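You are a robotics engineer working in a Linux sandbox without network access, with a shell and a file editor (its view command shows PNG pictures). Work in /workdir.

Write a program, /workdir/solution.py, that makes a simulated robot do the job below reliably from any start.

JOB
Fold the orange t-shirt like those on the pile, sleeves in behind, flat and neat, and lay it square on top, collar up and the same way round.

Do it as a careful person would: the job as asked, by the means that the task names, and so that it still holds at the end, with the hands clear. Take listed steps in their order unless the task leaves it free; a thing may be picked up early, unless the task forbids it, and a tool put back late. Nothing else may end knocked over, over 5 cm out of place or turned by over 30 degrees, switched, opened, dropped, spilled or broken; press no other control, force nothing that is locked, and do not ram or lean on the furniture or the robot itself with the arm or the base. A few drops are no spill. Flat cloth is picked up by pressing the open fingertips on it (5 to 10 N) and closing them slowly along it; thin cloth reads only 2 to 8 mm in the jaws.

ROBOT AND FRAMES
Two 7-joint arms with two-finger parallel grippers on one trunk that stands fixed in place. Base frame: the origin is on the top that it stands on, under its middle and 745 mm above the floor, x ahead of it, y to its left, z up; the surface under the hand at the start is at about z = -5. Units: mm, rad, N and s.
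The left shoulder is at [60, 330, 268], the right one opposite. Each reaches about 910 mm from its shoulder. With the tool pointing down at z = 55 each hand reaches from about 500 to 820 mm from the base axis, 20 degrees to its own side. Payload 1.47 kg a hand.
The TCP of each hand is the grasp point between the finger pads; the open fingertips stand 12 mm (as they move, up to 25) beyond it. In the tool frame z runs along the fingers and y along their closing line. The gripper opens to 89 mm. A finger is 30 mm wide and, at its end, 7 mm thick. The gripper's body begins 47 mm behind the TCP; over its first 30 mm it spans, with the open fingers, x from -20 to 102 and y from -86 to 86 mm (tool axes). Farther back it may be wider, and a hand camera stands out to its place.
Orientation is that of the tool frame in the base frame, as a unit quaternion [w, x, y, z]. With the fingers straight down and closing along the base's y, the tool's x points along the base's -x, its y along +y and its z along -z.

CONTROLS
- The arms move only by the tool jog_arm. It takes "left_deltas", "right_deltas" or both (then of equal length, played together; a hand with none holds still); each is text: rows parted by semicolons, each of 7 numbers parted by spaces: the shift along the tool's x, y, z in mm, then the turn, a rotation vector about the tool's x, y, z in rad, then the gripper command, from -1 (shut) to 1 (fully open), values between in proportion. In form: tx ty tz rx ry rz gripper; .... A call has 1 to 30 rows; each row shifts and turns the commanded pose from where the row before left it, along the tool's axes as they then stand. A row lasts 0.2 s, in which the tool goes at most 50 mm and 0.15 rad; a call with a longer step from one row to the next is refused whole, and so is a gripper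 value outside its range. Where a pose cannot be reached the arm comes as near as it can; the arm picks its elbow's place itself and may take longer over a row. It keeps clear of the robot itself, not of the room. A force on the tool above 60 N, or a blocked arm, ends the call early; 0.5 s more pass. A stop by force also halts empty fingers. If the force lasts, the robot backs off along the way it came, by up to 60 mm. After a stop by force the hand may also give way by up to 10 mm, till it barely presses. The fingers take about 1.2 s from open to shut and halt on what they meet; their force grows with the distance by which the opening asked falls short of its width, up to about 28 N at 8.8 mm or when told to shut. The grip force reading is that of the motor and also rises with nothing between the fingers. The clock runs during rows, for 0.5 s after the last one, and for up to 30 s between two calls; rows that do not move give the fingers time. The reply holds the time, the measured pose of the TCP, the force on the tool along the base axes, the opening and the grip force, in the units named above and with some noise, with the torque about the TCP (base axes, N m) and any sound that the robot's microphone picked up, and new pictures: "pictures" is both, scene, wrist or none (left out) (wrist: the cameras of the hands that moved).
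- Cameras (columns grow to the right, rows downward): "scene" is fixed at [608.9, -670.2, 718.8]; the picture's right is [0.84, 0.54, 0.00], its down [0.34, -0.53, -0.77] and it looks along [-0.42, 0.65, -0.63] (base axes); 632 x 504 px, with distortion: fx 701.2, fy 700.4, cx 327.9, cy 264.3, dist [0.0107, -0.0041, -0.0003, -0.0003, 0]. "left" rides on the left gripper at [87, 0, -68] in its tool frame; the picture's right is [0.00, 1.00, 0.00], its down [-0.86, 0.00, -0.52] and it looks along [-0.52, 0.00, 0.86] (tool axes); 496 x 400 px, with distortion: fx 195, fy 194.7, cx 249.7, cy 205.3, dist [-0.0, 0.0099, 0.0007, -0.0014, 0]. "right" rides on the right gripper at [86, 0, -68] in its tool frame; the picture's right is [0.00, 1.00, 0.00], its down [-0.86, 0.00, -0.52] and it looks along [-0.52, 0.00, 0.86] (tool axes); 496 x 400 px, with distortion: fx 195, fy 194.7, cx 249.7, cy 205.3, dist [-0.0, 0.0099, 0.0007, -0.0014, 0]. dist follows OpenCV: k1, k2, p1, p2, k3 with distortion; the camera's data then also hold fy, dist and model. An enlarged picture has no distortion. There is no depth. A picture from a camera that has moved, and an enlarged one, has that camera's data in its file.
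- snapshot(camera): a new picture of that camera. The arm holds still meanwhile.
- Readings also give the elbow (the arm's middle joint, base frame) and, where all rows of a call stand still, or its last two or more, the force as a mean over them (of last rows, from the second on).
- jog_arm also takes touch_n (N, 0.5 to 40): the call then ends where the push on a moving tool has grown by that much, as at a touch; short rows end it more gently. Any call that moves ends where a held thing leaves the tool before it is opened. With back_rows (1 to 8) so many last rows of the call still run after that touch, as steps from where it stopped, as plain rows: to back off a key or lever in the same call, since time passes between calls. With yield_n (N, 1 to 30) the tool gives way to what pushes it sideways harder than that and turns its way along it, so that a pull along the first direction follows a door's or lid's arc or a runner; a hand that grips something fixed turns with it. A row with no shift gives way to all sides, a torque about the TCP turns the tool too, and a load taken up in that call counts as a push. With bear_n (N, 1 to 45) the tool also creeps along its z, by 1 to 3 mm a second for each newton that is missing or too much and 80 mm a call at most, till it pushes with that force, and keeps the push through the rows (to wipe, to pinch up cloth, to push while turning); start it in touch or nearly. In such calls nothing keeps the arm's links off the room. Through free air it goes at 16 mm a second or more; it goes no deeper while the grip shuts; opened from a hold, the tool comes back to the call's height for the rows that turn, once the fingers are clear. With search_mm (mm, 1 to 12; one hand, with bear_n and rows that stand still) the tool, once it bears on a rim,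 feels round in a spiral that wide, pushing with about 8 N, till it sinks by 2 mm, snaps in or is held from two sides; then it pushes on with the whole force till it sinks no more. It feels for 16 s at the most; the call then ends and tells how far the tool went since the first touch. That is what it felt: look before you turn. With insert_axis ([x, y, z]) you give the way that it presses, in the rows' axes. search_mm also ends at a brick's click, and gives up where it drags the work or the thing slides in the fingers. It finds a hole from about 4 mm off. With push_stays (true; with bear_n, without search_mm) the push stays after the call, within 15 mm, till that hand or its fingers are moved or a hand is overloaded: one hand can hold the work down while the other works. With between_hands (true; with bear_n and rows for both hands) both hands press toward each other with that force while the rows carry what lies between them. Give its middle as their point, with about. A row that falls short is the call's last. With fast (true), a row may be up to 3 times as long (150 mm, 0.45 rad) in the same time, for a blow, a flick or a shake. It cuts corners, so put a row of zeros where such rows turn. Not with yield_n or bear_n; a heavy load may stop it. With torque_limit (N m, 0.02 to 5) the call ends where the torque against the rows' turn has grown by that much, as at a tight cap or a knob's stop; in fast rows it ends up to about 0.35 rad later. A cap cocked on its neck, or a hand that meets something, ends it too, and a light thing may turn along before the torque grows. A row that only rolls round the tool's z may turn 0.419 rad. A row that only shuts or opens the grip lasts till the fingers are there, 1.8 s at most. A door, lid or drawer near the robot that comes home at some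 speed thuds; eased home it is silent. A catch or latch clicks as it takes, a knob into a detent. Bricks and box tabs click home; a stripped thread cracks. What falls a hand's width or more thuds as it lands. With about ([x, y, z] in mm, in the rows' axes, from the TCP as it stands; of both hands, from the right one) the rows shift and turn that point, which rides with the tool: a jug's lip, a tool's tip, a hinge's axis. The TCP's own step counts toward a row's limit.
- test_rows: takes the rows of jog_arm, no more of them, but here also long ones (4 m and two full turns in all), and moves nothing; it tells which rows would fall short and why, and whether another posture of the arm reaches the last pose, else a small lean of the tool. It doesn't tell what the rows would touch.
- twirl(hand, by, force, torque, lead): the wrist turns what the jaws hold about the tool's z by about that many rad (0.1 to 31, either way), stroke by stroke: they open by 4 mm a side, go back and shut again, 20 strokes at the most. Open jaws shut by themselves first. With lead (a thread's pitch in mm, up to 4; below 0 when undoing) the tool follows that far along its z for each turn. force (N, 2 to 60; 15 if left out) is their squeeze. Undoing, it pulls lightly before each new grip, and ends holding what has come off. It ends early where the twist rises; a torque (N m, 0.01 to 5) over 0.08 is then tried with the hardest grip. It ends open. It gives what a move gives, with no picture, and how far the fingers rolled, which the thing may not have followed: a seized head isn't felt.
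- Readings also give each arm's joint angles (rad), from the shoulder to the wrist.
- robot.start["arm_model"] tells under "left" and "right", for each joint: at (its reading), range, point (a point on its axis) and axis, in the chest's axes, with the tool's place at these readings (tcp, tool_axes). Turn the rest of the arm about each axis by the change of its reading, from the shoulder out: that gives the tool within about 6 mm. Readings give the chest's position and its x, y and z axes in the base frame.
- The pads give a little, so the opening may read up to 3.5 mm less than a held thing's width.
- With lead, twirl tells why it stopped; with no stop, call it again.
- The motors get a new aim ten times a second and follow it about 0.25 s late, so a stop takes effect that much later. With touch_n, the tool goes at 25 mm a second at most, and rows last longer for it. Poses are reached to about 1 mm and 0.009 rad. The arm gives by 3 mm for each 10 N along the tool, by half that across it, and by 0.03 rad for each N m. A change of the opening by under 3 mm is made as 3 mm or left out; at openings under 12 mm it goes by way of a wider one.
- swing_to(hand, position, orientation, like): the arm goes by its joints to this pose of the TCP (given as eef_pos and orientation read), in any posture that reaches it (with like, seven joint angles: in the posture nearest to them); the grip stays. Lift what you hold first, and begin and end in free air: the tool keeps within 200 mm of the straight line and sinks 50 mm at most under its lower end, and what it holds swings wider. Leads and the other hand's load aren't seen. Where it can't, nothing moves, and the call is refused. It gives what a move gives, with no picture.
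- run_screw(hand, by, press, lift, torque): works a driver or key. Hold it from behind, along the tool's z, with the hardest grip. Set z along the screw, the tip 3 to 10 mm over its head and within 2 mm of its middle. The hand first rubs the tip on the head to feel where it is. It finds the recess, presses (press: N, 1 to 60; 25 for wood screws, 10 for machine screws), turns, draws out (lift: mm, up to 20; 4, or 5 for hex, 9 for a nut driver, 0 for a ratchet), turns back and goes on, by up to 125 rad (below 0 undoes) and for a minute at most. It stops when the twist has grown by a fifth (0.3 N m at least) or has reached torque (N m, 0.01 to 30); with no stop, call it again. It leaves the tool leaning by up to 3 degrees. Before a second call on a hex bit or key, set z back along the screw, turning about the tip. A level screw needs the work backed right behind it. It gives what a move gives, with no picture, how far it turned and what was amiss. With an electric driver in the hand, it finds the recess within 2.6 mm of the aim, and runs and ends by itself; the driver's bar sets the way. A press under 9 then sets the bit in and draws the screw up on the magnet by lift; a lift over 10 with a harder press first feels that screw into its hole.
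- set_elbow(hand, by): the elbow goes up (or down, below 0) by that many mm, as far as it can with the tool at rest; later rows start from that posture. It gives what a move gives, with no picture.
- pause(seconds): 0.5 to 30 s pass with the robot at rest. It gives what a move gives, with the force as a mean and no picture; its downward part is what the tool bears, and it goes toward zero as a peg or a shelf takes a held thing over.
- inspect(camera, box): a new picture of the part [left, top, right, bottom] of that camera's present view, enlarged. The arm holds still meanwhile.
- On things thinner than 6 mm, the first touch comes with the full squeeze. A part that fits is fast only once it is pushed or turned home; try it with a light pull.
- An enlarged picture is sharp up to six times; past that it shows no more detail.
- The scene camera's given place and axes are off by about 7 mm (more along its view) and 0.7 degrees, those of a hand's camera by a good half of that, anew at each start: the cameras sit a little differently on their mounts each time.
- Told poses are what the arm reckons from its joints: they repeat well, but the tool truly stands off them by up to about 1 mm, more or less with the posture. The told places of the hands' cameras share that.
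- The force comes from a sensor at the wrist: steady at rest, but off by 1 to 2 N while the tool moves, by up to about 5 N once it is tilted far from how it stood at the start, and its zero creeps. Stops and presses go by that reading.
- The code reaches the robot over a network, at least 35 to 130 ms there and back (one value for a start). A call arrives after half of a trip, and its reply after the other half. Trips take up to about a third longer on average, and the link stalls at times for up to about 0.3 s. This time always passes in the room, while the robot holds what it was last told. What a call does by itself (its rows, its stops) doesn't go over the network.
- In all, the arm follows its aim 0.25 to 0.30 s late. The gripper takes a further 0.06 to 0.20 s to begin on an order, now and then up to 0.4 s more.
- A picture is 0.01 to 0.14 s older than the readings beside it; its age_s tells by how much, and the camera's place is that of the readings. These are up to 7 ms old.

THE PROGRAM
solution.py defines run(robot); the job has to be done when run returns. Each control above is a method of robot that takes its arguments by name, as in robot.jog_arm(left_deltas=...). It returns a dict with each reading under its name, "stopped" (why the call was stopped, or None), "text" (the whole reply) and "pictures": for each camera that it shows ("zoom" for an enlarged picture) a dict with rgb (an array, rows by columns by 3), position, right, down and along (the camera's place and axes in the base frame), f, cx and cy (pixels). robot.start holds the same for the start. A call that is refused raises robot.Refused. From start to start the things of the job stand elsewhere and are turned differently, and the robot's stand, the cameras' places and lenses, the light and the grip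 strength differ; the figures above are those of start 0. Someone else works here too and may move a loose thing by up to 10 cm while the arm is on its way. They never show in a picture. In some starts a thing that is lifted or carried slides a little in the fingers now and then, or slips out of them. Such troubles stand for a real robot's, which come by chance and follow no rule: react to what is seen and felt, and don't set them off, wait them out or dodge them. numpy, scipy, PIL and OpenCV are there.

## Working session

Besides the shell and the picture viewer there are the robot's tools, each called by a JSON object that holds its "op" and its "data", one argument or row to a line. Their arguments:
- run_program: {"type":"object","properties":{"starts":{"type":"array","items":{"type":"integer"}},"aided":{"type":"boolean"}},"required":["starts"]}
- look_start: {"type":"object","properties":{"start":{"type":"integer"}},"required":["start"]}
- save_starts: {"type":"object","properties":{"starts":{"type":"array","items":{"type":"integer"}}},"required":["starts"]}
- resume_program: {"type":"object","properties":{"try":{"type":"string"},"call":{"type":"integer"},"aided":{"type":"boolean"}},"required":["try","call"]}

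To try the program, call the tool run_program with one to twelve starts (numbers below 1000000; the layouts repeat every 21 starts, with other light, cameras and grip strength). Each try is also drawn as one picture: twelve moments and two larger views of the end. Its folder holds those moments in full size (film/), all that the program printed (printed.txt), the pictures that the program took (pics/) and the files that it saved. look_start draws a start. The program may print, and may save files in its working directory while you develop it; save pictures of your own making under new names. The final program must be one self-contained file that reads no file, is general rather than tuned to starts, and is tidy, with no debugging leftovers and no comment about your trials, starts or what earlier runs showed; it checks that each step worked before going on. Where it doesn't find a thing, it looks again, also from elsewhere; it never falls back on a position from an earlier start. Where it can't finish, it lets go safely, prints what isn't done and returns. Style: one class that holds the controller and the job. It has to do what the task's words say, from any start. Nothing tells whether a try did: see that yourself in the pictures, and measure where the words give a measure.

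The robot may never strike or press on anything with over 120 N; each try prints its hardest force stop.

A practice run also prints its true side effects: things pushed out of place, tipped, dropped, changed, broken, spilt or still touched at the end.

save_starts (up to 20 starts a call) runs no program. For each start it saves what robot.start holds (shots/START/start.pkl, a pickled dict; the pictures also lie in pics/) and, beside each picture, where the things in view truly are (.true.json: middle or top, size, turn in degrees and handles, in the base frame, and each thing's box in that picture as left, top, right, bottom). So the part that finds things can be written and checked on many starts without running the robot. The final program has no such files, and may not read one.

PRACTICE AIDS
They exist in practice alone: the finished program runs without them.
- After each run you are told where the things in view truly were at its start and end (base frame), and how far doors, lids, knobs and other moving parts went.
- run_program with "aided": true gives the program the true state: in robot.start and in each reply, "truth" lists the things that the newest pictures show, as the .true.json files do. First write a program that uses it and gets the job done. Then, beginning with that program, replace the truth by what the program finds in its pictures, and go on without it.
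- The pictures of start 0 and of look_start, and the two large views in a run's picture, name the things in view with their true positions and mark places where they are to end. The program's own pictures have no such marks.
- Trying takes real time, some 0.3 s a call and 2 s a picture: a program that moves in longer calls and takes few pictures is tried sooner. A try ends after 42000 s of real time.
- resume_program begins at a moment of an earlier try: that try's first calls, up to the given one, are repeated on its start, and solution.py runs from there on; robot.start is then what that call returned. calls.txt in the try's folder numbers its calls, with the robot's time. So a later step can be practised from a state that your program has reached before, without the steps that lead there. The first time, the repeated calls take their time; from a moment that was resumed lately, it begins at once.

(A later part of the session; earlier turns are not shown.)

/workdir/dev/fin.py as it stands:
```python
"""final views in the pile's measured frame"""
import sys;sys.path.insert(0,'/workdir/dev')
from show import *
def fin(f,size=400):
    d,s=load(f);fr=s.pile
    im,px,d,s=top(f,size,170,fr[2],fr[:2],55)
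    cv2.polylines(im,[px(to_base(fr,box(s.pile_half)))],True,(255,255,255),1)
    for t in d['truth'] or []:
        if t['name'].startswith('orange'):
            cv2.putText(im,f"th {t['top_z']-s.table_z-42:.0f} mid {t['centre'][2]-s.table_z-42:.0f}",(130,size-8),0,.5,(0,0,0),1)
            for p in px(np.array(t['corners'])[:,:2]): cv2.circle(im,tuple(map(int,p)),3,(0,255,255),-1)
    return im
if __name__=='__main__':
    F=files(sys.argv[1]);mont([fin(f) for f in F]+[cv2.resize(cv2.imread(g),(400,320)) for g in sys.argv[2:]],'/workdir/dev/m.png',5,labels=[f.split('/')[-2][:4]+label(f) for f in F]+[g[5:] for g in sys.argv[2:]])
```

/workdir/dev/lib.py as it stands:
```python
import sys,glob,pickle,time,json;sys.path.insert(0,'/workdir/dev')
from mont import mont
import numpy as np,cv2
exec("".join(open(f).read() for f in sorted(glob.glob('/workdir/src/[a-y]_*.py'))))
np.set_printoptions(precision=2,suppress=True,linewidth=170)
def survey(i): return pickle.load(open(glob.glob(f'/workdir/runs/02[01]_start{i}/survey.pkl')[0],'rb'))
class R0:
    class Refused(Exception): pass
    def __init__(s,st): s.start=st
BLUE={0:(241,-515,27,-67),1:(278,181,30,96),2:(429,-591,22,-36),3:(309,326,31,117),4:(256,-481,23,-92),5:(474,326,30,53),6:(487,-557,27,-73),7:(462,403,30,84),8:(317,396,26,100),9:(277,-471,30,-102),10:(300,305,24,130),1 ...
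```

View /workdir/dev/m.png

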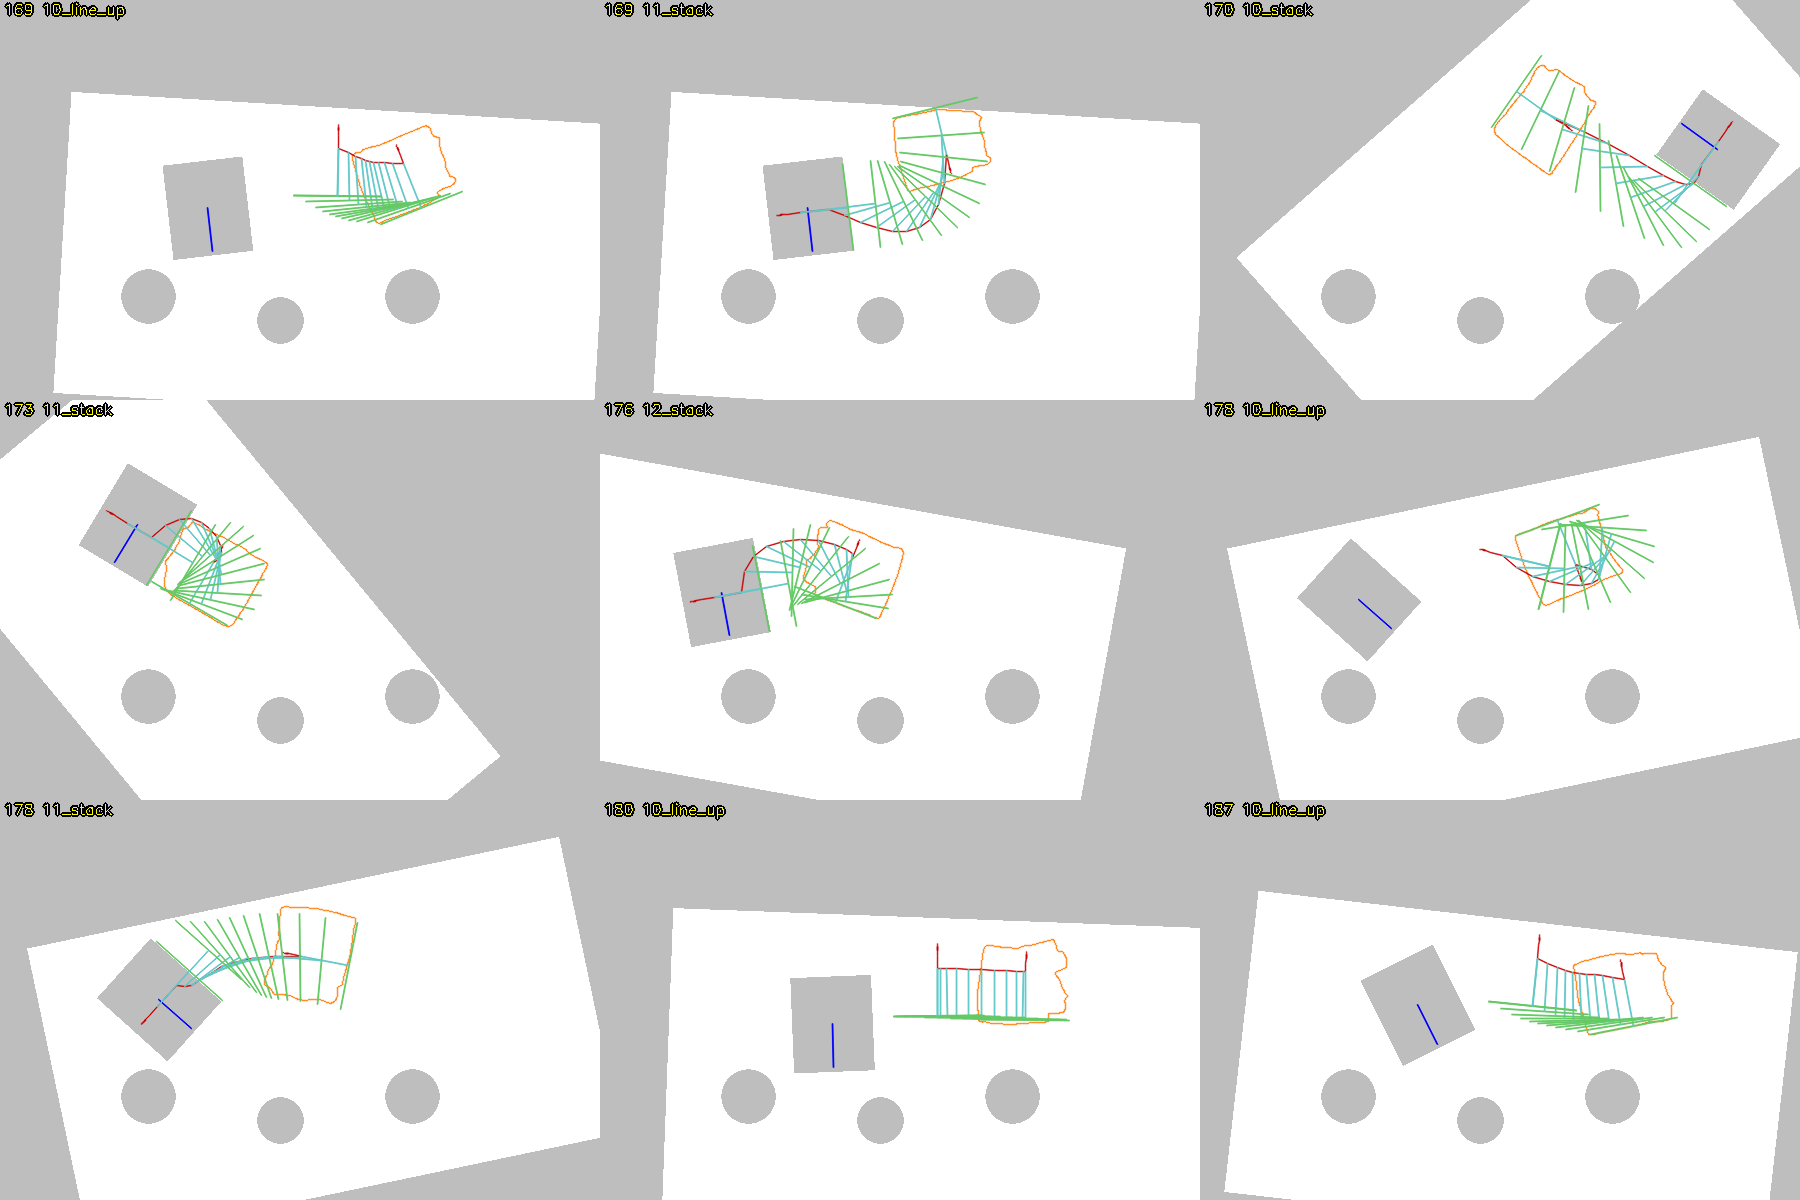

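```bash
cd /workdir && cat dev/exp052.py dev/exp054.py dev/pics.py; ls runs/04[6-9]*/pics runs/05[0-5]*/pics | head -120 | tr '\n' ' '; python3 dev/fin.py '063_start169/11,063_start170/10,063_start173/11,063_start176/12,063_start178/11,045_start147/*stack,045_start151/*stack,045_start153/*stack,045_start157/*stack,045_start165/*stack'
```

```text
RESUME = {156: "045_start156/09", 157: "045_start157/09", 153: "045_start153/09", 151: "045_start151/09", 147: "045_start147/09"}
ROUNDS = 1
RUN = int(os.getcwd().split("/")[-1][:3]) if "runs" in os.getcwd() else int(os.environ.get("RUN", 0))
P = dict(tilt=.42, widest=56, shift=10, h=125, drag=0, low=12, k=190, over=4)
PLAN = {49: dict(h=90, climb=1), 50: dict(h=65, climb=1), 51: dict(h=125, climb=.6), 52: dict(h=45, climb=1.3)}
P.update(PLAN.get(RUN, {}))
def scoop(side, half):
    track = []; tilt = P["tilt"]; widest = P["widest"]; deep = (widest - 20) * np.cos(tilt) - 11
    for share in np.linspace(0, 1, 9):
        o = widest + (20 - widest) * share
        short = 55 - np.sqrt(55 ** 2 - (o / 2 - 8.6) ** 2)
        inward = -10 + (10 + deep) * share + o / 2 * np.cos(tilt) + short * np.sin(tilt)
        height = max((o / 2 + 6) * np.sin(tilt), 9 - o / 2 * np.sin(tilt)) - short * np.cos(tilt)
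        track.append(way((P["shift"], side * (half - inward)), height, 0, (0, -tilt * side), o))
    return np.array([raised(track[0], HOVER)] + track + [opened(track[-1], 0)])
def hoist(side, half):
    g = scoop(side, half)[-1]
    return np.array([g + way((0, side * (9 - r * r / P["k"])), r + 1.5, 0) for r in (P["low"], .4 * P["h"], .72 * P["h"], P["h"])])
class Exp(Dev):
    def vary(s, n): pass
    def tow_routes(s, packet, half, side, turn):
        for cost, frames, climbed in super().tow_routes(packet, half, side, turn):
            frames = frames.copy(); frames[:, :2] -= np.linspace(0, 1, len(frames))[:, None] * P["drag"] * toward(s.pile[2] + side * QUARTER)
            yield cost, frames, climbed
    def tows(self, hems, outline, variety):
        middle, half = fit_box(outline, np.pi)
        points, step_up = to_frame(middle, outline), way((0, 0), self.pile_height + 2, 0)
        waist, costs, jobs = points[np.abs(points[:, 0] - P["shift"]) < 15, 1], [], []
        for hem, side in itertools.product(hems, (1, -1)):
            packet = np.r_[to_base(hem, middle[:2]), hem[2] + middle[2]]
            grip, lift = scoop(side, (side * waist).max()), hoist(side, (side * waist).max())
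            rise, least = np.vstack([grip, lift[:-1]]), wrap(self.pile[2] - packet[2])
            routes = sorted([*self.tow_routes(packet, half, side, least),
                             *self.tow_routes(packet, half, side, least - np.copysign(2 * np.pi, least))],
                            key=lambda route: route[0])
            for rank in range(variety):
                cost, frames, climbed = routes[rank + 200 * rank ** 3 // variety ** 3]
                costs.append(cost)
                at = lambda d: np.r_[to_base(self.pile, (0, d * side)), frames[-1, 2]]
                jobs.append(np.vstack([placed(packet, rise) + self.on_pile(packet[:2]) * step_up,
                                       [placed(frame, lift[-1]) for frame in frames] + np.outer(climbed, step_up) * P.get("climb", .6),
                                       placed(at(7 - P["drag"]), lift[-2::-1]) + step_up,
                                       placed(at(P["over"]), rise[-3::-1]) + step_up]))
        plans = self.assign([job[:, None] for job in jobs], 0)
        totals = np.add(costs, [plan[0] for plan in plans])
        return [(totals[best], *plans[best][1:])
                for best in totals.reshape(len(hems), -1).argmin(1) + 2 * variety * np.arange(len(hems))]
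    def resumed(s, n):
        s.see_pile(); s.lay_on_pile()
        s.see_shirt(to_base(s.pile, box(s.pile_half + 10)), s.pile_height + 8)
RESUME = {156: "045_start156/07", 157: "045_start157/07", 153: "045_start153/07", 151: "045_start151/07", 165: "045_start165/07"}
ROUNDS = 1
RUN = int(os.getcwd().split("/")[-1][:3]) if "runs" in os.getcwd() else int(os.environ.get("RUN", 0))
P = dict(tilt=.35, widest=56, end=400, lay=.4, splay=.1, inset=19, top=205)
PLAN = {}
P.update(PLAN.get(RUN, {}))
def scoop(edge, out, tilt, widest):
    track = []; deep = (widest - 20) * np.cos(tilt) - 11
    for share in np.linspace(0, 1, 9):
        o = widest + (20 - widest) * share
        short = 55 - np.sqrt(55 ** 2 - (o / 2 - 8.6) ** 2)
        inward = -10 + (10 + deep) * share + o / 2 * np.cos(tilt) + short * np.sin(tilt)
        height = max((o / 2 + 6) * np.sin(tilt), 9 - o / 2 * np.sin(tilt)) - short * np.cos(tilt)
        track.append(way(edge - (inward * out, 0), height, QUARTER, (-tilt * out, 0), o))
    return np.array([raised(track[0], HOVER)] + track + [opened(track[-1], 0)])
def fold_up(outline):
    waist, tracks = outline[np.abs(outline[:, 0] - 40) < 20, 1], []
    for across, splay in ((waist.max() - 24, -P["splay"]), (waist.min() + 24, P["splay"])):
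        spot = np.array([outline[np.abs(outline[:, 1] - across) < 3, 0].min() + 12, across])
        tracks.append(fold_over(spot, np.array([P["end"], across]), QUARTER, 44, 28, 0.4) + way((0, 0), 0, 0, (0, splay)))
    return np.stack(tracks, 1)
class Exp(Dev):
    def vary(s, n): pass
    def flip_job(s):
        o = to_frame(s.frame, s.shirt); chest = o[np.abs(o[:, 0] - 370) < 20, 1]; ys = (chest.max() - P["inset"], chest.min() + P["inset"])
        fold = o[np.abs(o[:, 1]) < 60, 0].min(); collar = o[:, 0].max(); up, down = [], []; half = (ys[0] - ys[1]) / 2
        edges = [o[np.abs(o[:, 1] - y) < 3, 0].max() for y in ys]
        for y, e, side in zip(ys, edges, (1, -1)):
            g = scoop(np.array([e, y]), 1, P["tilt"], P["widest"]); L = g[-1, 0] - fold; sp = way((0, 0), 0, 0, (0, -P["splay"] * side))
            up.append(np.vstack([g, [way((g[-1, 0] - r * r / 260, y), r + 8, QUARTER, (-P["tilt"] * (1 - r / 220), 0)) for r in (30, 80, 130, 180, 220)], way((fold, y), 280, QUARTER)]) + sp)
            x = g[-1, 0] - (fold + collar) / 2; x0 = x - L
            un = scoop(np.array([e - (fold + collar) / 2 + 5, -side * half]), 1, P["lay"], 50)[::-1]
            down.append(np.vstack([way((x0 + 12, -side * half), 238, QUARTER), way((x0 + 12, -side * half), L + 2, QUARTER),
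                                   [way((x + 7 - L * r ** 2 * .95, -side * half), 8 + L * r, QUARTER, (-P["lay"] * (1 - r), 0)) for r in (.8, .6, .4, .2)], un]) - sp + way((0, 0), s.pile_height + 2, 0))
        down = placed(s.pile, np.stack(down, 1)); down[..., 3] = s.frame[2] + QUARTER + wrap(s.pile[2] + np.pi - s.frame[2])
        s.robot.log(f"fold {fold:.0f} collar {collar:.0f} edges {edges} ys {ys}")
        return carry(placed(s.frame, np.stack(up, 1)), down)
    def resumed(s, n):
        s.see_shirt(to_base(s.frame, s.shape(2)), 8); s.lies_as(2)
        s.move(s.take_hold(placed(s.frame, fold_up(to_frame(s.frame, s.shirt))), .6), step=35)
        s.see_shirt(to_base(s.frame, box((115, 95)) + (325, 0)), 14)
        s.flip()
    def flip(s):
        tracks = s.reach_for(s.assign([s.flip_job()], .5)[0])
        s.move({h: t[1:11] for h, t in tracks.items()})
        s.move({h: t[11:18] for h, t in tracks.items()}, step=32, pictures="both")
        s.move({h: t[18:] for h, t in tracks.items()}, step=32)
        s.see_shirt(to_base(s.pile, box(s.pile_half + 10)), s.pile_height + 8)
import sys;sys.path.insert(0,'/workdir/dev')
from lib import *
S=int(sys.argv[2]);F=sum((sorted(glob.glob('/workdir/runs/'+g)) for g in sys.argv[3:]),[])
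def rd(f):
    im=pickle.load(open(f,'rb'))['pic']['rgb'][...,::-1] if f.endswith('pkl') else cv2.imread(f)
    k=S/max(im.shape);im=cv2.resize(im,None,fx=k,fy=k,interpolation=cv2.INTER_AREA);o=np.zeros((S,S,3),np.uint8);o[:im.shape[0],:im.shape[1]]=im;return o
mont([rd(f) for f in F],'/workdir/dev/m.png',int(sys.argv[1]),labels=[f[14:-4].replace('_start','/') for f in F])
runs/046_start157/pics: 119_zoom.json 119_zoom.png 121_zoom.json 121_zoom.png 131_zoom.json 131_zoom.png  runs/047_start157/pics: 120_zoom.json 120_zoom.png 122_zoom.json 122_zoom.png 131_zoom.json 131_zoom.png  runs/048_start157/pics: 120_zoom.json 120_zoom.png 122_zoom.json 122_zoom.png 131_zoom.json 131_zoom.png  runs/049_start157/pics: 120_zoom.json 120_zoom.png 122_zoom.json 122_zoom.png 132_zoom.json 132_zoom.png  runs/050_start157/pics: 120_zoom.json 120_zoom.png 122_zoom.json 122_zoom.png 132_zoom.json 132_zoom.png  runs/051_start157/pics: 120_zoom.json 120_zoom.png 122_zoom.json 122_zoom.png 132_zoom.json 132_zoom.png  runs/052_start157/pics: 120_zoom.json 120_zoom.png 122_zoom.json 122_zoom.png 131_zoom.json 131_zoom.png  runs/053_start156/pics: 102_zoom.json 102_zoom.png  runs/054_start156/pics: 103_zoom.json 103_zoom.png 105_zoom.json 105_zoom.png 119_zoom.json 119_zoom.png 126_left.json 126_left.png 126_right.json 126_right.png 126_scene.json 126_scene.png 133_zoom.json 133_zoom.png  runs/055_start156/pics: 074_zoom.json 074_zoom.png 076_zoom.json 076_zoom.png 089_zoom.json 089_zoom.png 098_zoom.json 098_zoom.png 112_zoom.json 112_zoom.png 125_zoom.json 125_zoom.png 138_zoom.json 138_zoom.png 140_zoom.json 140_zoom.png 150_zoom.json 150_zoom.png 
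```

View /workdir/dev/m.png

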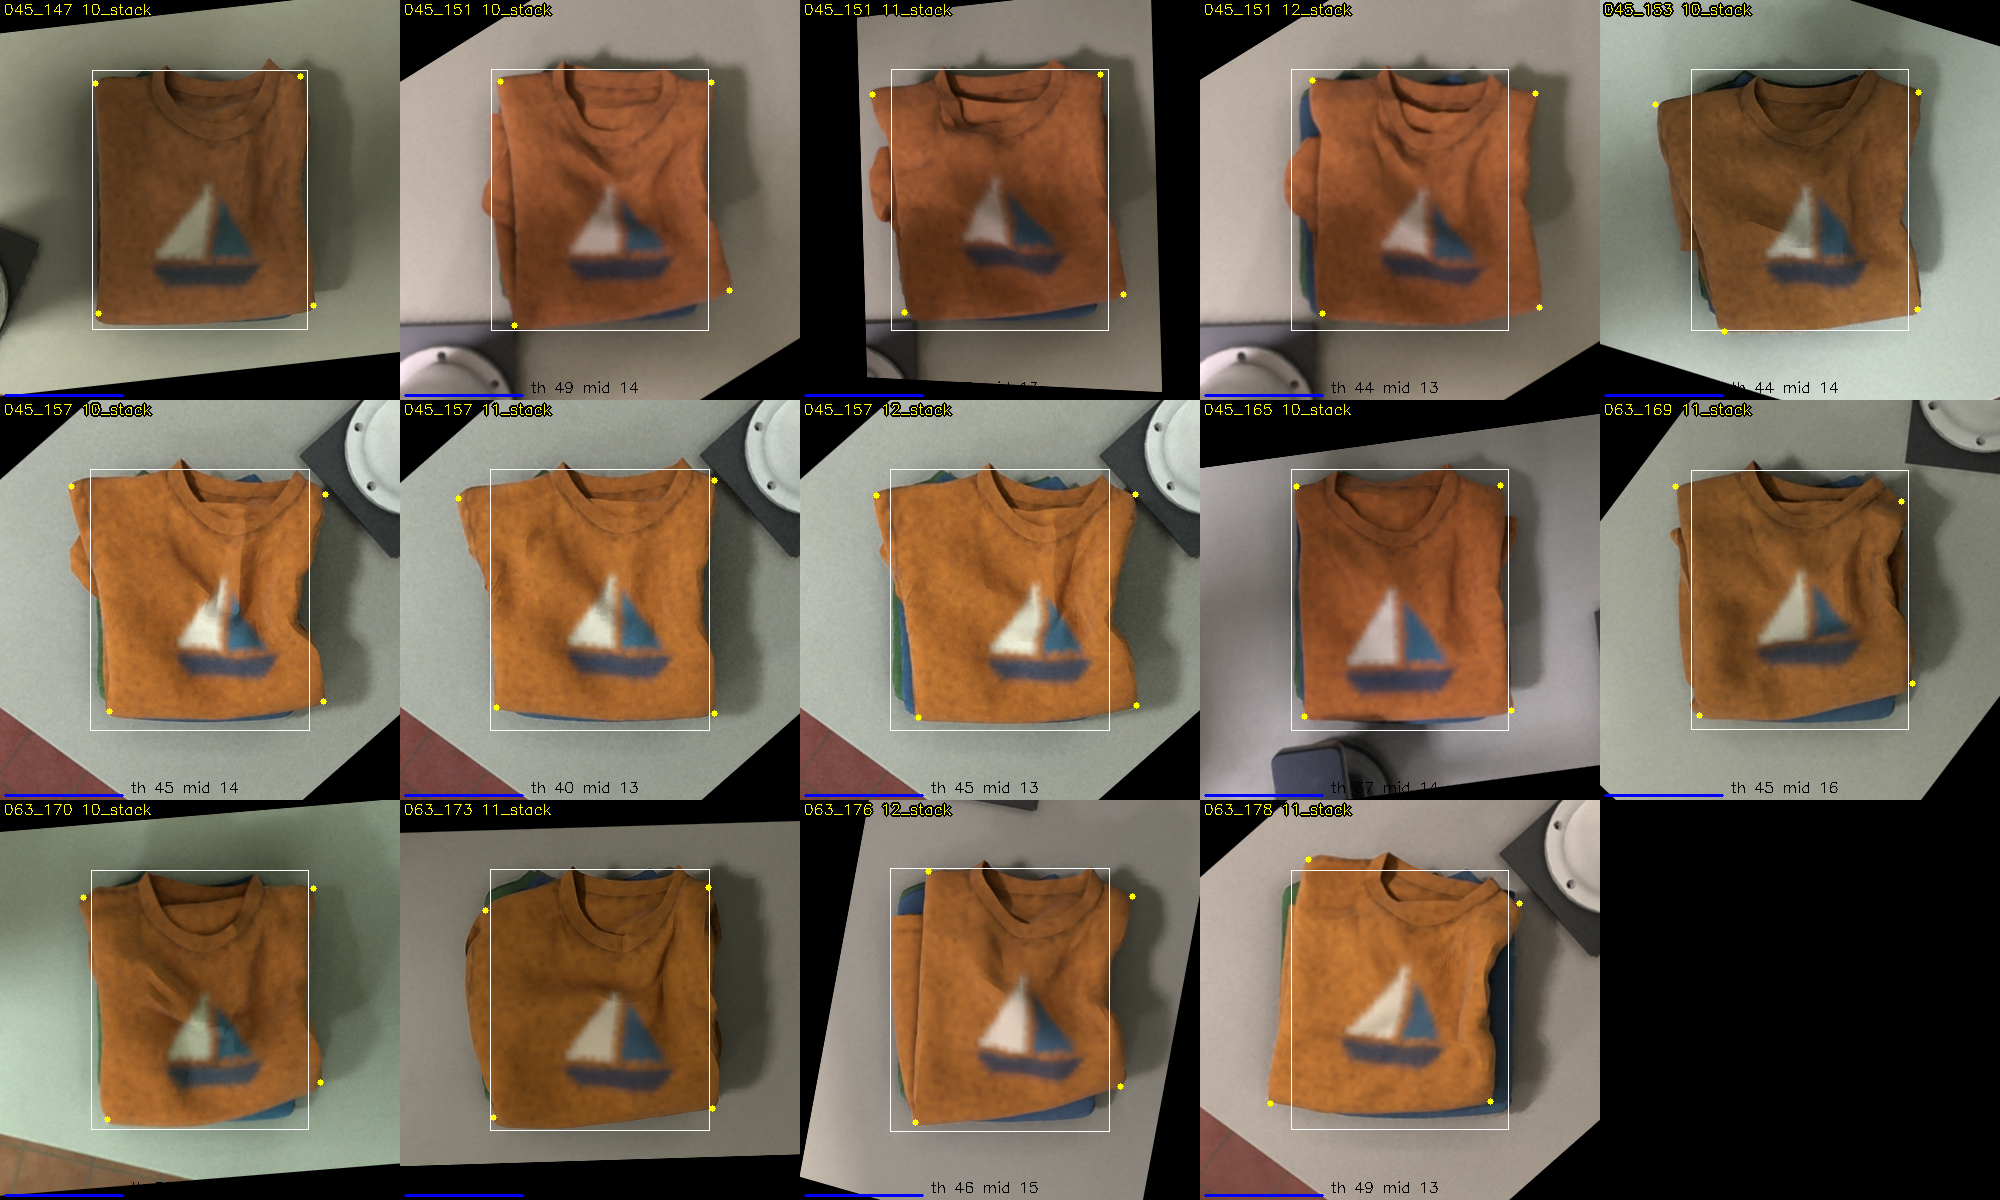

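```bash
cd /workdir && for d in runs/0{0,1,2,3,4}*; do n=$(ls $d/*.pkl 2>/dev/null | wc -l); case $d in *020_*|*021_*|*045_*) continue;; esac; echo -n "$(basename $d):$n "; done; echo; cat dev/exp040.py | head -70; ls old old/* | head -60 | tr '\n' ' '
```

```text
003_start0:2 004_start0:2 004_start1:2 004_start10:2 004_start11:2 004_start2:2 004_start3:2 004_start4:2 004_start5:2 004_start6:2 004_start7:2 004_start8:2 004_start9:2 005_start12:2 005_start13:2 005_start14:2 005_start15:2 005_start16:2 005_start17:2 005_start18:2 005_start19:2 006_start4:0 007_start0:0 007_start16:0 007_start4:0 007_start9:0 008_start0:0 008_start16:0 008_start21:0 008_start25:0 008_start30:0 008_start37:0 008_start4:0 008_start42:0 008_start46:0 008_start51:0 008_start58:0 008_start9:0 009_start0:1 009_start16:1 009_start21:2 009_start25:2 009_start30:2 009_start37:2 009_start4:1 009_start42:2 009_start46:2 009_start51:2 009_start58:2 009_start9:1 010_start0:1 010_start16:1 010_start21:2 010_start25:2 010_start30:2 010_start37:2 010_start4:1 010_start42:2 010_start46:2 010_start51:1 010_start58:2 010_start9:1 011_start0:4 011_start16:0 011_start21:0 011_start25:2 011_start30:4 011_start37:0 011_start4:2 011_start42:4 011_start46:4 011_start51:6 011_start58:0 011_start9:0 012_start0:0 013_start0:1 014_start0:1 015_start0:0 016_start0:1 017_start0:1 018_start0:1 019_start0:8 019_start16:8 019_start21:8 019_start25:8 019_start30:8 019_start37:8 019_start4:8 019_start42:8 019_start46:8 019_start51:8 019_start58:7 019_start9:8 022_start0:1 022_start13:1 022_start5:1 022_start9:1 023_start0:4 023_start105:4 023_start109:5 023_start21:10 023_start25:4 023_start4:10 023_start42:7 023_start46:4 023_start63:4 023_start67:4 023_start84:4 023_start88:4 024_start109:8 024_start114:9 024_start25:9 024_start30:12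 024_start4:9 024_start46:9 024_start51:9 024_start67:8 024_start72:6 024_start88:11 024_start9:8 024_start93:9 025_start4:0 026_start9:0 027_start4:1 028_start9:3 029_start4:1 030_start9:0 031_start4:1 032_start4:1 033_start4:1 034_start4:1 035_start4:2 036_start9:3 037_start4:2 038_start4:1 039_start4:1 040_start4:2 041_start0:1 041_start4:1 042_start0:1 042_start4:1 043_start126:7 043_start127:3 043_start128:8 043_start129:10 043_start130:10 043_start132:11 043_start133:12 043_start134:12 043_start135:12 043_start137:15 043_start139:14 043_start143:12 044_start30:1 044_start9:1 046_start157:2 047_start157:2 048_start157:2 049_start157:2 
RESUME = {4: "023_start4/09", 30: "024_start30/11", 21: "023_start21/09", 25: "024_start25/05", 9: "024_start9/05", 51: "024_start51/05"}
RUN = int(os.getcwd().split("/")[-1][:3]) if "runs" in os.getcwd() else int(os.environ.get("RUN", 0))
def scoop(edge, out, yaw, tilt, widest=62, deep=14):
    track = []
    for share in np.linspace(0, 1, 8):
        o = widest + (20 - widest) * share
        short = 55 - np.sqrt(55 ** 2 - (o / 2 - 8.6) ** 2)
        inward = -10 + (10 + deep) * share + o / 2 * np.cos(tilt) + short * np.sin(tilt)
        height = max((o / 2 + 6) * np.sin(tilt), 9 - o / 2 * np.sin(tilt)) - short * np.cos(tilt)
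        track.append(way(edge - inward * out, height, yaw, -tilt * out, o))
    return track + [np.r_[track[-1][:6], 0]]
def tow(packet, goal, top, edge, front, back, tilt=.35, h=125, drag=25, stroke=False, shift=0, deep=22, widest=56):
    out = toward(edge); yaw = edge + QUARTER; o = np.array([shift, 0])
    sc = np.array(scoop(o + front * out, out, yaw, tilt, widest, deep))
    arc = np.array([way(o + (front - deep - z * z / 190) * out, z + 8, yaw, -tilt * out) for z in h * np.array([.15, .4, .7, 1])])
    goal = np.r_[goal[:2], wrap(goal[2], packet[2])]
    un = sc[::-1]
    if stroke: un = np.array([sc[-1] + way(d * out, z, 0, opening=op) for d, z, op in ((0, 3, 0), (0, 3, 26), (50, 5, 26))])
    down = np.vstack([arc[-1] - way(70 * out, top, 0), arc[::-1], un, raised(un[-1], 90)]); down[:, 2] += top + 3
    down[:5, :2] -= drag * out
    return np.vstack([placed(packet, np.vstack([sc, arc])), placed(goal, down)])
class Exp(Dev):
    def resumed(s, n):
        packet, half = fit_box(s.shirt, {4: .9, 30: .9, 21: -.95}[n])
        edge, goal, top, kw = PLAN[RUN]
        goal = s.pile if goal is None else np.array(goal, float); top = top * s.pile_height
        pts = turned(to_frame(packet, s.shirt), -edge); mid = pts[np.abs(pts[:, 1]) < 15, 0]
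        t0 = tow(packet, goal, top, edge, mid.max(), -mid.min(), **kw)
        room, tr = s.assign([t0]); (h, t), = tr.items(); t[:, 4:6] = t0[:, 4:6]; s.robot.log(f"{room} {h} {mid.max()} {mid.min()} {packet} {half}")
        s.approach(tr, 100); s.move({h: [raised(t[0], 45), *t[:14]]})
        s.move({h: t[14:]}, step=30)
        for pat in (0, 1):
            if pat:
                rows = [way(p, z, edge + QUARTER + QUARTER, opening=op) for p, op in (((0, -20), 60), ((0, -50), 60), ((0, -80), 60)) for z in (50, 8, 50)]
                rows = placed(packet, rows); rows[:, 2] += top
                _, tr = s.assign([rows]); s.approach(tr, 100); s.move(tr, step=25)
            outline, _ = s.see_shirt(to_base(goal, box(s.pile_half + 20)), top + 14)
            packet, half = fit_box(outline, goal[2]); s.robot.log(f"RESULT {to_frame(goal, packet[:2]).round()} {np.degrees(packet[2] - goal[2]):.1f} {half.round()}")
            if RUN != 37: break
G = (400, -100, 0)
PLAN = {37: (-QUARTER, G, 0, {}), 38: (-QUARTER, G, 0, dict(tilt=.55)), 39: (-QUARTER, G, 0, dict(stroke=True)), 40: (-QUARTER, G, 0, dict(tilt=0, stroke=True))}
old: src_042 src_043 src_045  old/src_042: a_head.py b_cloth.py c_arm.py d_see.py e_job.py z_dev.py  old/src_043: a_head.py b_cloth.py c_arm.py d_see.py e_job.py z_dev.py  old/src_045: a_head.py b_cloth.py c_arm.py d_see.py e_job.py z_dev.py 
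```

```bash
cd /workdir && python3 dev/pics.py 7 280 '02[78]_*/*.pkl' '03[1-9]_*/*.pkl' '04[0-24]_*/*.pkl' '054*/*.pkl'; for r in 027_start4 031_start4 034_start4 035_start4 042_start4 044_start9; do echo == $r; grep -n "^PLAN" -A3 runs/$r/solution.py | cut -c1-330; done; sed -n '/^RESUME/,$p' runs/034_start4/solution.py
```

```text
== 027_start4
== 031_start4
== 034_start4
1085:PLAN = {34: [(-QUARTER, None, 1, 100, {})],
1086-        35: [(-QUARTER, (400, -100, 0), 0, 130, dict(steer=False, pull=0, push=0)), (QUARTER, (400, 100, -.8), 0, 100, dict(steer=False, pull=0, push=0))]}
== 035_start4
1085:PLAN = {34: [(-QUARTER, None, 1, 100, {})],
1086-        35: [(-QUARTER, (400, -100, 0), 0, 130, dict(steer=False, pull=0, push=0)), (QUARTER, (400, 100, -.8), 0, 100, dict(steer=False, pull=0, push=0))]}
== 042_start4
== 044_start9
RESUME = {4: "023_start4/09", 30: "024_start30/11", 21: "023_start21/09", 25: "024_start25/05", 9: "024_start9/05", 51: "024_start51/05"}
RUN = int(os.getcwd().split("/")[-1][:3]) if "runs" in os.getcwd() else int(os.environ.get("RUN", 0))
def scoop(edge, out, yaw, tilt, widest=62, deep=14):
    track = []
    for share in np.linspace(0, 1, 8):
        o = widest + (20 - widest) * share
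        short = 55 - np.sqrt(55 ** 2 - (o / 2 - 8.6) ** 2)
        inward = -10 + (10 + deep) * share + o / 2 * np.cos(tilt) + short * np.sin(tilt)
        height = max((o / 2 + 6) * np.sin(tilt), 9 - o / 2 * np.sin(tilt)) - short * np.cos(tilt)
        track.append(way(edge - inward * out, height, yaw, -tilt * out, o))
    return track + [np.r_[track[-1][:6], 0]]
def tow(packet, goal, top, edge, front, back, tilt, h, pull=120, push=120, steer=True, shift=0):
    out = toward(edge); yaw = edge + QUARTER; o = shift * toward(yaw)
    sc = np.array(scoop(o + front * out, out, yaw, tilt, 56, 22))
    arc = np.array([way(o + (front - 22 - z * z / 240) * out, z + 8, yaw, -tilt * out) for z in h * np.array([.35, .7, 1])])
    goal = np.r_[goal[:2], wrap(goal[2], packet[2])]
    sh = np.linspace(0, 1, 13)[:, None]
    blend = np.hstack([(1 - sh) ** 3, 3 * sh * (1 - sh) ** 2, 3 * sh ** 2 * (1 - sh), sh ** 3])
    tail = blend @ [to_base(packet, -back * out), to_base(packet, (pull - back) * out), to_base(goal, -(back + push + 70) * out), to_base(goal, -(back + 70) * out)]
    ang = wrap(heading(np.gradient(tail, axis=0)) - edge, packet[2]) if steer else np.linspace(packet[2], goal[2], 13)
    ang[[0, -1]] = packet[2], goal[2]
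    mid = np.vstack([placed(np.r_[p + back * toward(a + edge), a], arc[-1:]) for p, a in zip(tail, ang)])
    down = np.vstack([arc[::-1], sc[::-1], raised(sc[0], 90)]); down[:, 2] += top + 3
    return np.vstack([placed(packet, np.vstack([sc, arc])), mid[1:], placed(goal, down)])
class Exp(Dev):
    def resumed(s, n):
        if n in (25, 9, 51): return s.brush(n)
        packet, half = fit_box(s.shirt, {4: .9, 30: .9, 21: -.95}[n])
        for edge, goal, top, h, kw in PLAN[RUN]:
            goal = s.pile if goal is None else np.array(goal, float); top = top * s.pile_height
            pts = turned(to_frame(packet, s.shirt), -edge); mid = pts[np.abs(pts[:, 1]) < 15, 0]
            t = tow(packet, goal, top, edge, mid.max(), -mid.min(), .35, h, **kw)
            room, tr = s.assign([t]); (h, t), = tr.items(); s.robot.log(f"{room} {h} {norm(t[0,4:6])} {mid.max()} {mid.min()} {packet} {half}")
            s.approach(tr, 100); s.move({h: [raised(t[0], 45), *t[:18]]}, pictures="both")
            s.move({h: t[18:24]}, pictures="both"); s.move({h: t[24:25]}, step=30, pictures="wrist")
            s.move({h: t[25:]}, step=30)
            outline, _ = s.see_shirt(to_base(goal, box(s.pile_half + 20)), top + 14)
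            packet, half = fit_box(outline, goal[2]); s.robot.log(f"RESULT {to_frame(goal, packet[:2]).round()} {np.degrees(packet[2] - goal[2]):.1f} {half.round()}")
    def brush(s, n):
        hem = np.array([497, 193, -2.17]); shirt, gap = fit_outline(SHIRT, s.shirt, hem)
        for hs in ((8, 5), (3, 3)):
            for side, z in zip((1, -1), hs):
                room, tr = s.assign([placed(shirt, [way((330, 105 * side), z, 0), way((295, 265 * side), z, 0), way((290, 280 * side), 60, 0)])]); s.robot.log(f"room {room}")
                s.approach(tr, 100); s.move({h: [raised(t[0], 25), t[0]] for h, t in tr.items()}); s.move({h: t[1:] for h, t in tr.items()}, step=20)
            outline, _ = s.see_shirt(to_base(shirt, SHIRT)); shirt, gap = fit_outline(SHIRT, outline, shirt)
PLAN = {34: [(-QUARTER, None, 1, 100, {})],
        35: [(-QUARTER, (400, -100, 0), 0, 130, dict(steer=False, pull=0, push=0)), (QUARTER, (400, 100, -.8), 0, 100, dict(steer=False, pull=0, push=0))]}Traceback (most recent call last):
  File "/workdir/dev/pics.py", line 7, in <module>
    mont([rd(f) for f in F],'/workdir/dev/m.png',int(sys.argv[1]),labels=[f[14:-4].replace('_start','/') for f in F])
          ~~^^^
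  File "/workdir/dev/pics.py", line 5, in rd
    im=pickle.load(open(f,'rb'))['pic']['rgb'][...,::-1] if f.endswith('pkl') else cv2.imread(f)
       ~~~~~~~~~~~~~~~~~~~~~~~~~^^^^^^^
TypeError: list indices must be integers or slices, not str
```

View /workdir/dev/m.png

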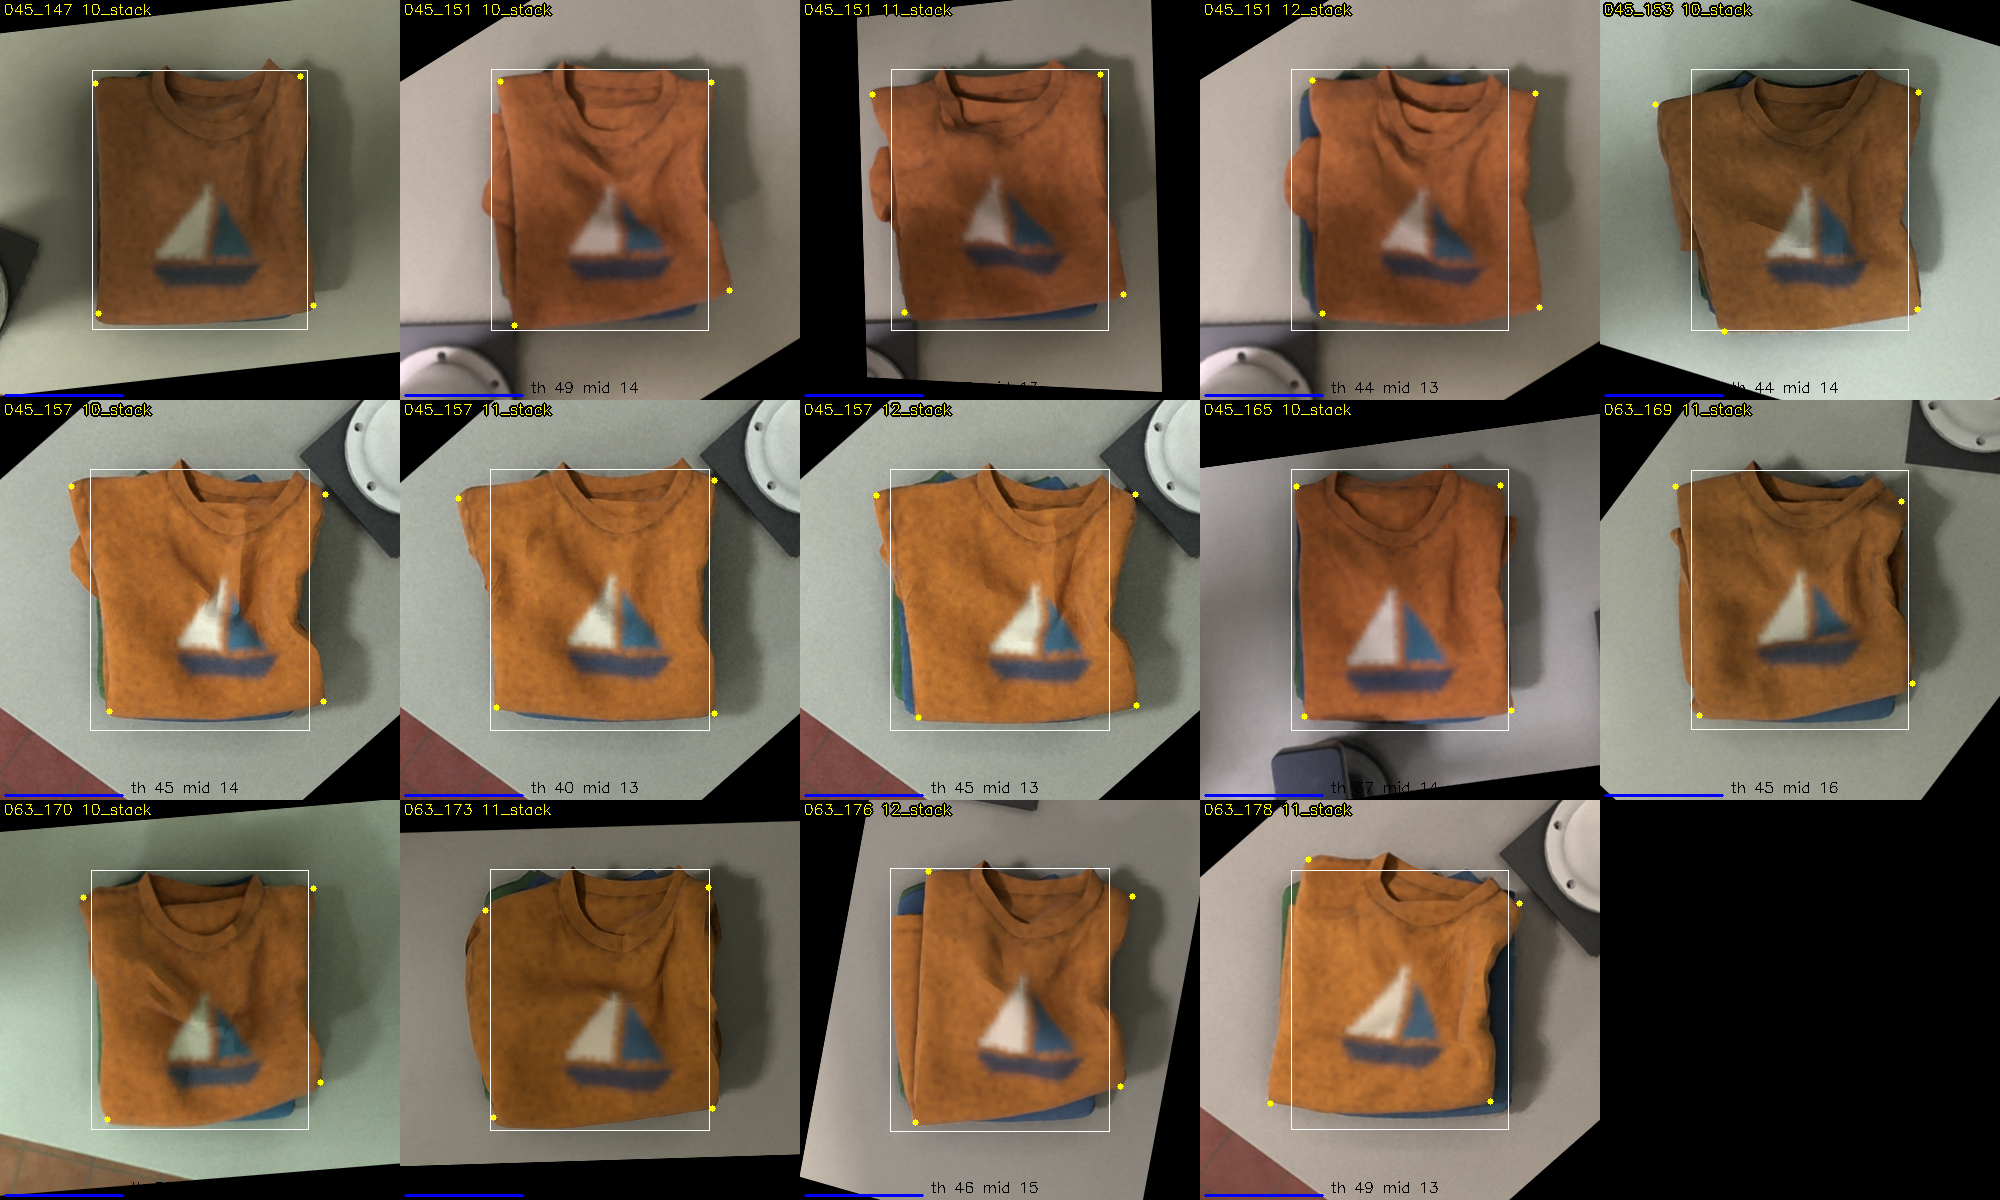

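```bash
cd /workdir && python3 dev/pics.py 7 270 '02[7]_*/pics/*zoom.png' '03[1-57-9]_*/pics/*zoom.png' '034*/pics/*scene.png' '04[0]_*/pics/*zoom.png' '04[6-9]*/pics/13*zoom.png' '05[0-24]*/pics/13*zoom.png' '054*/pics/*scene.png'
```

```text
(no output)
```

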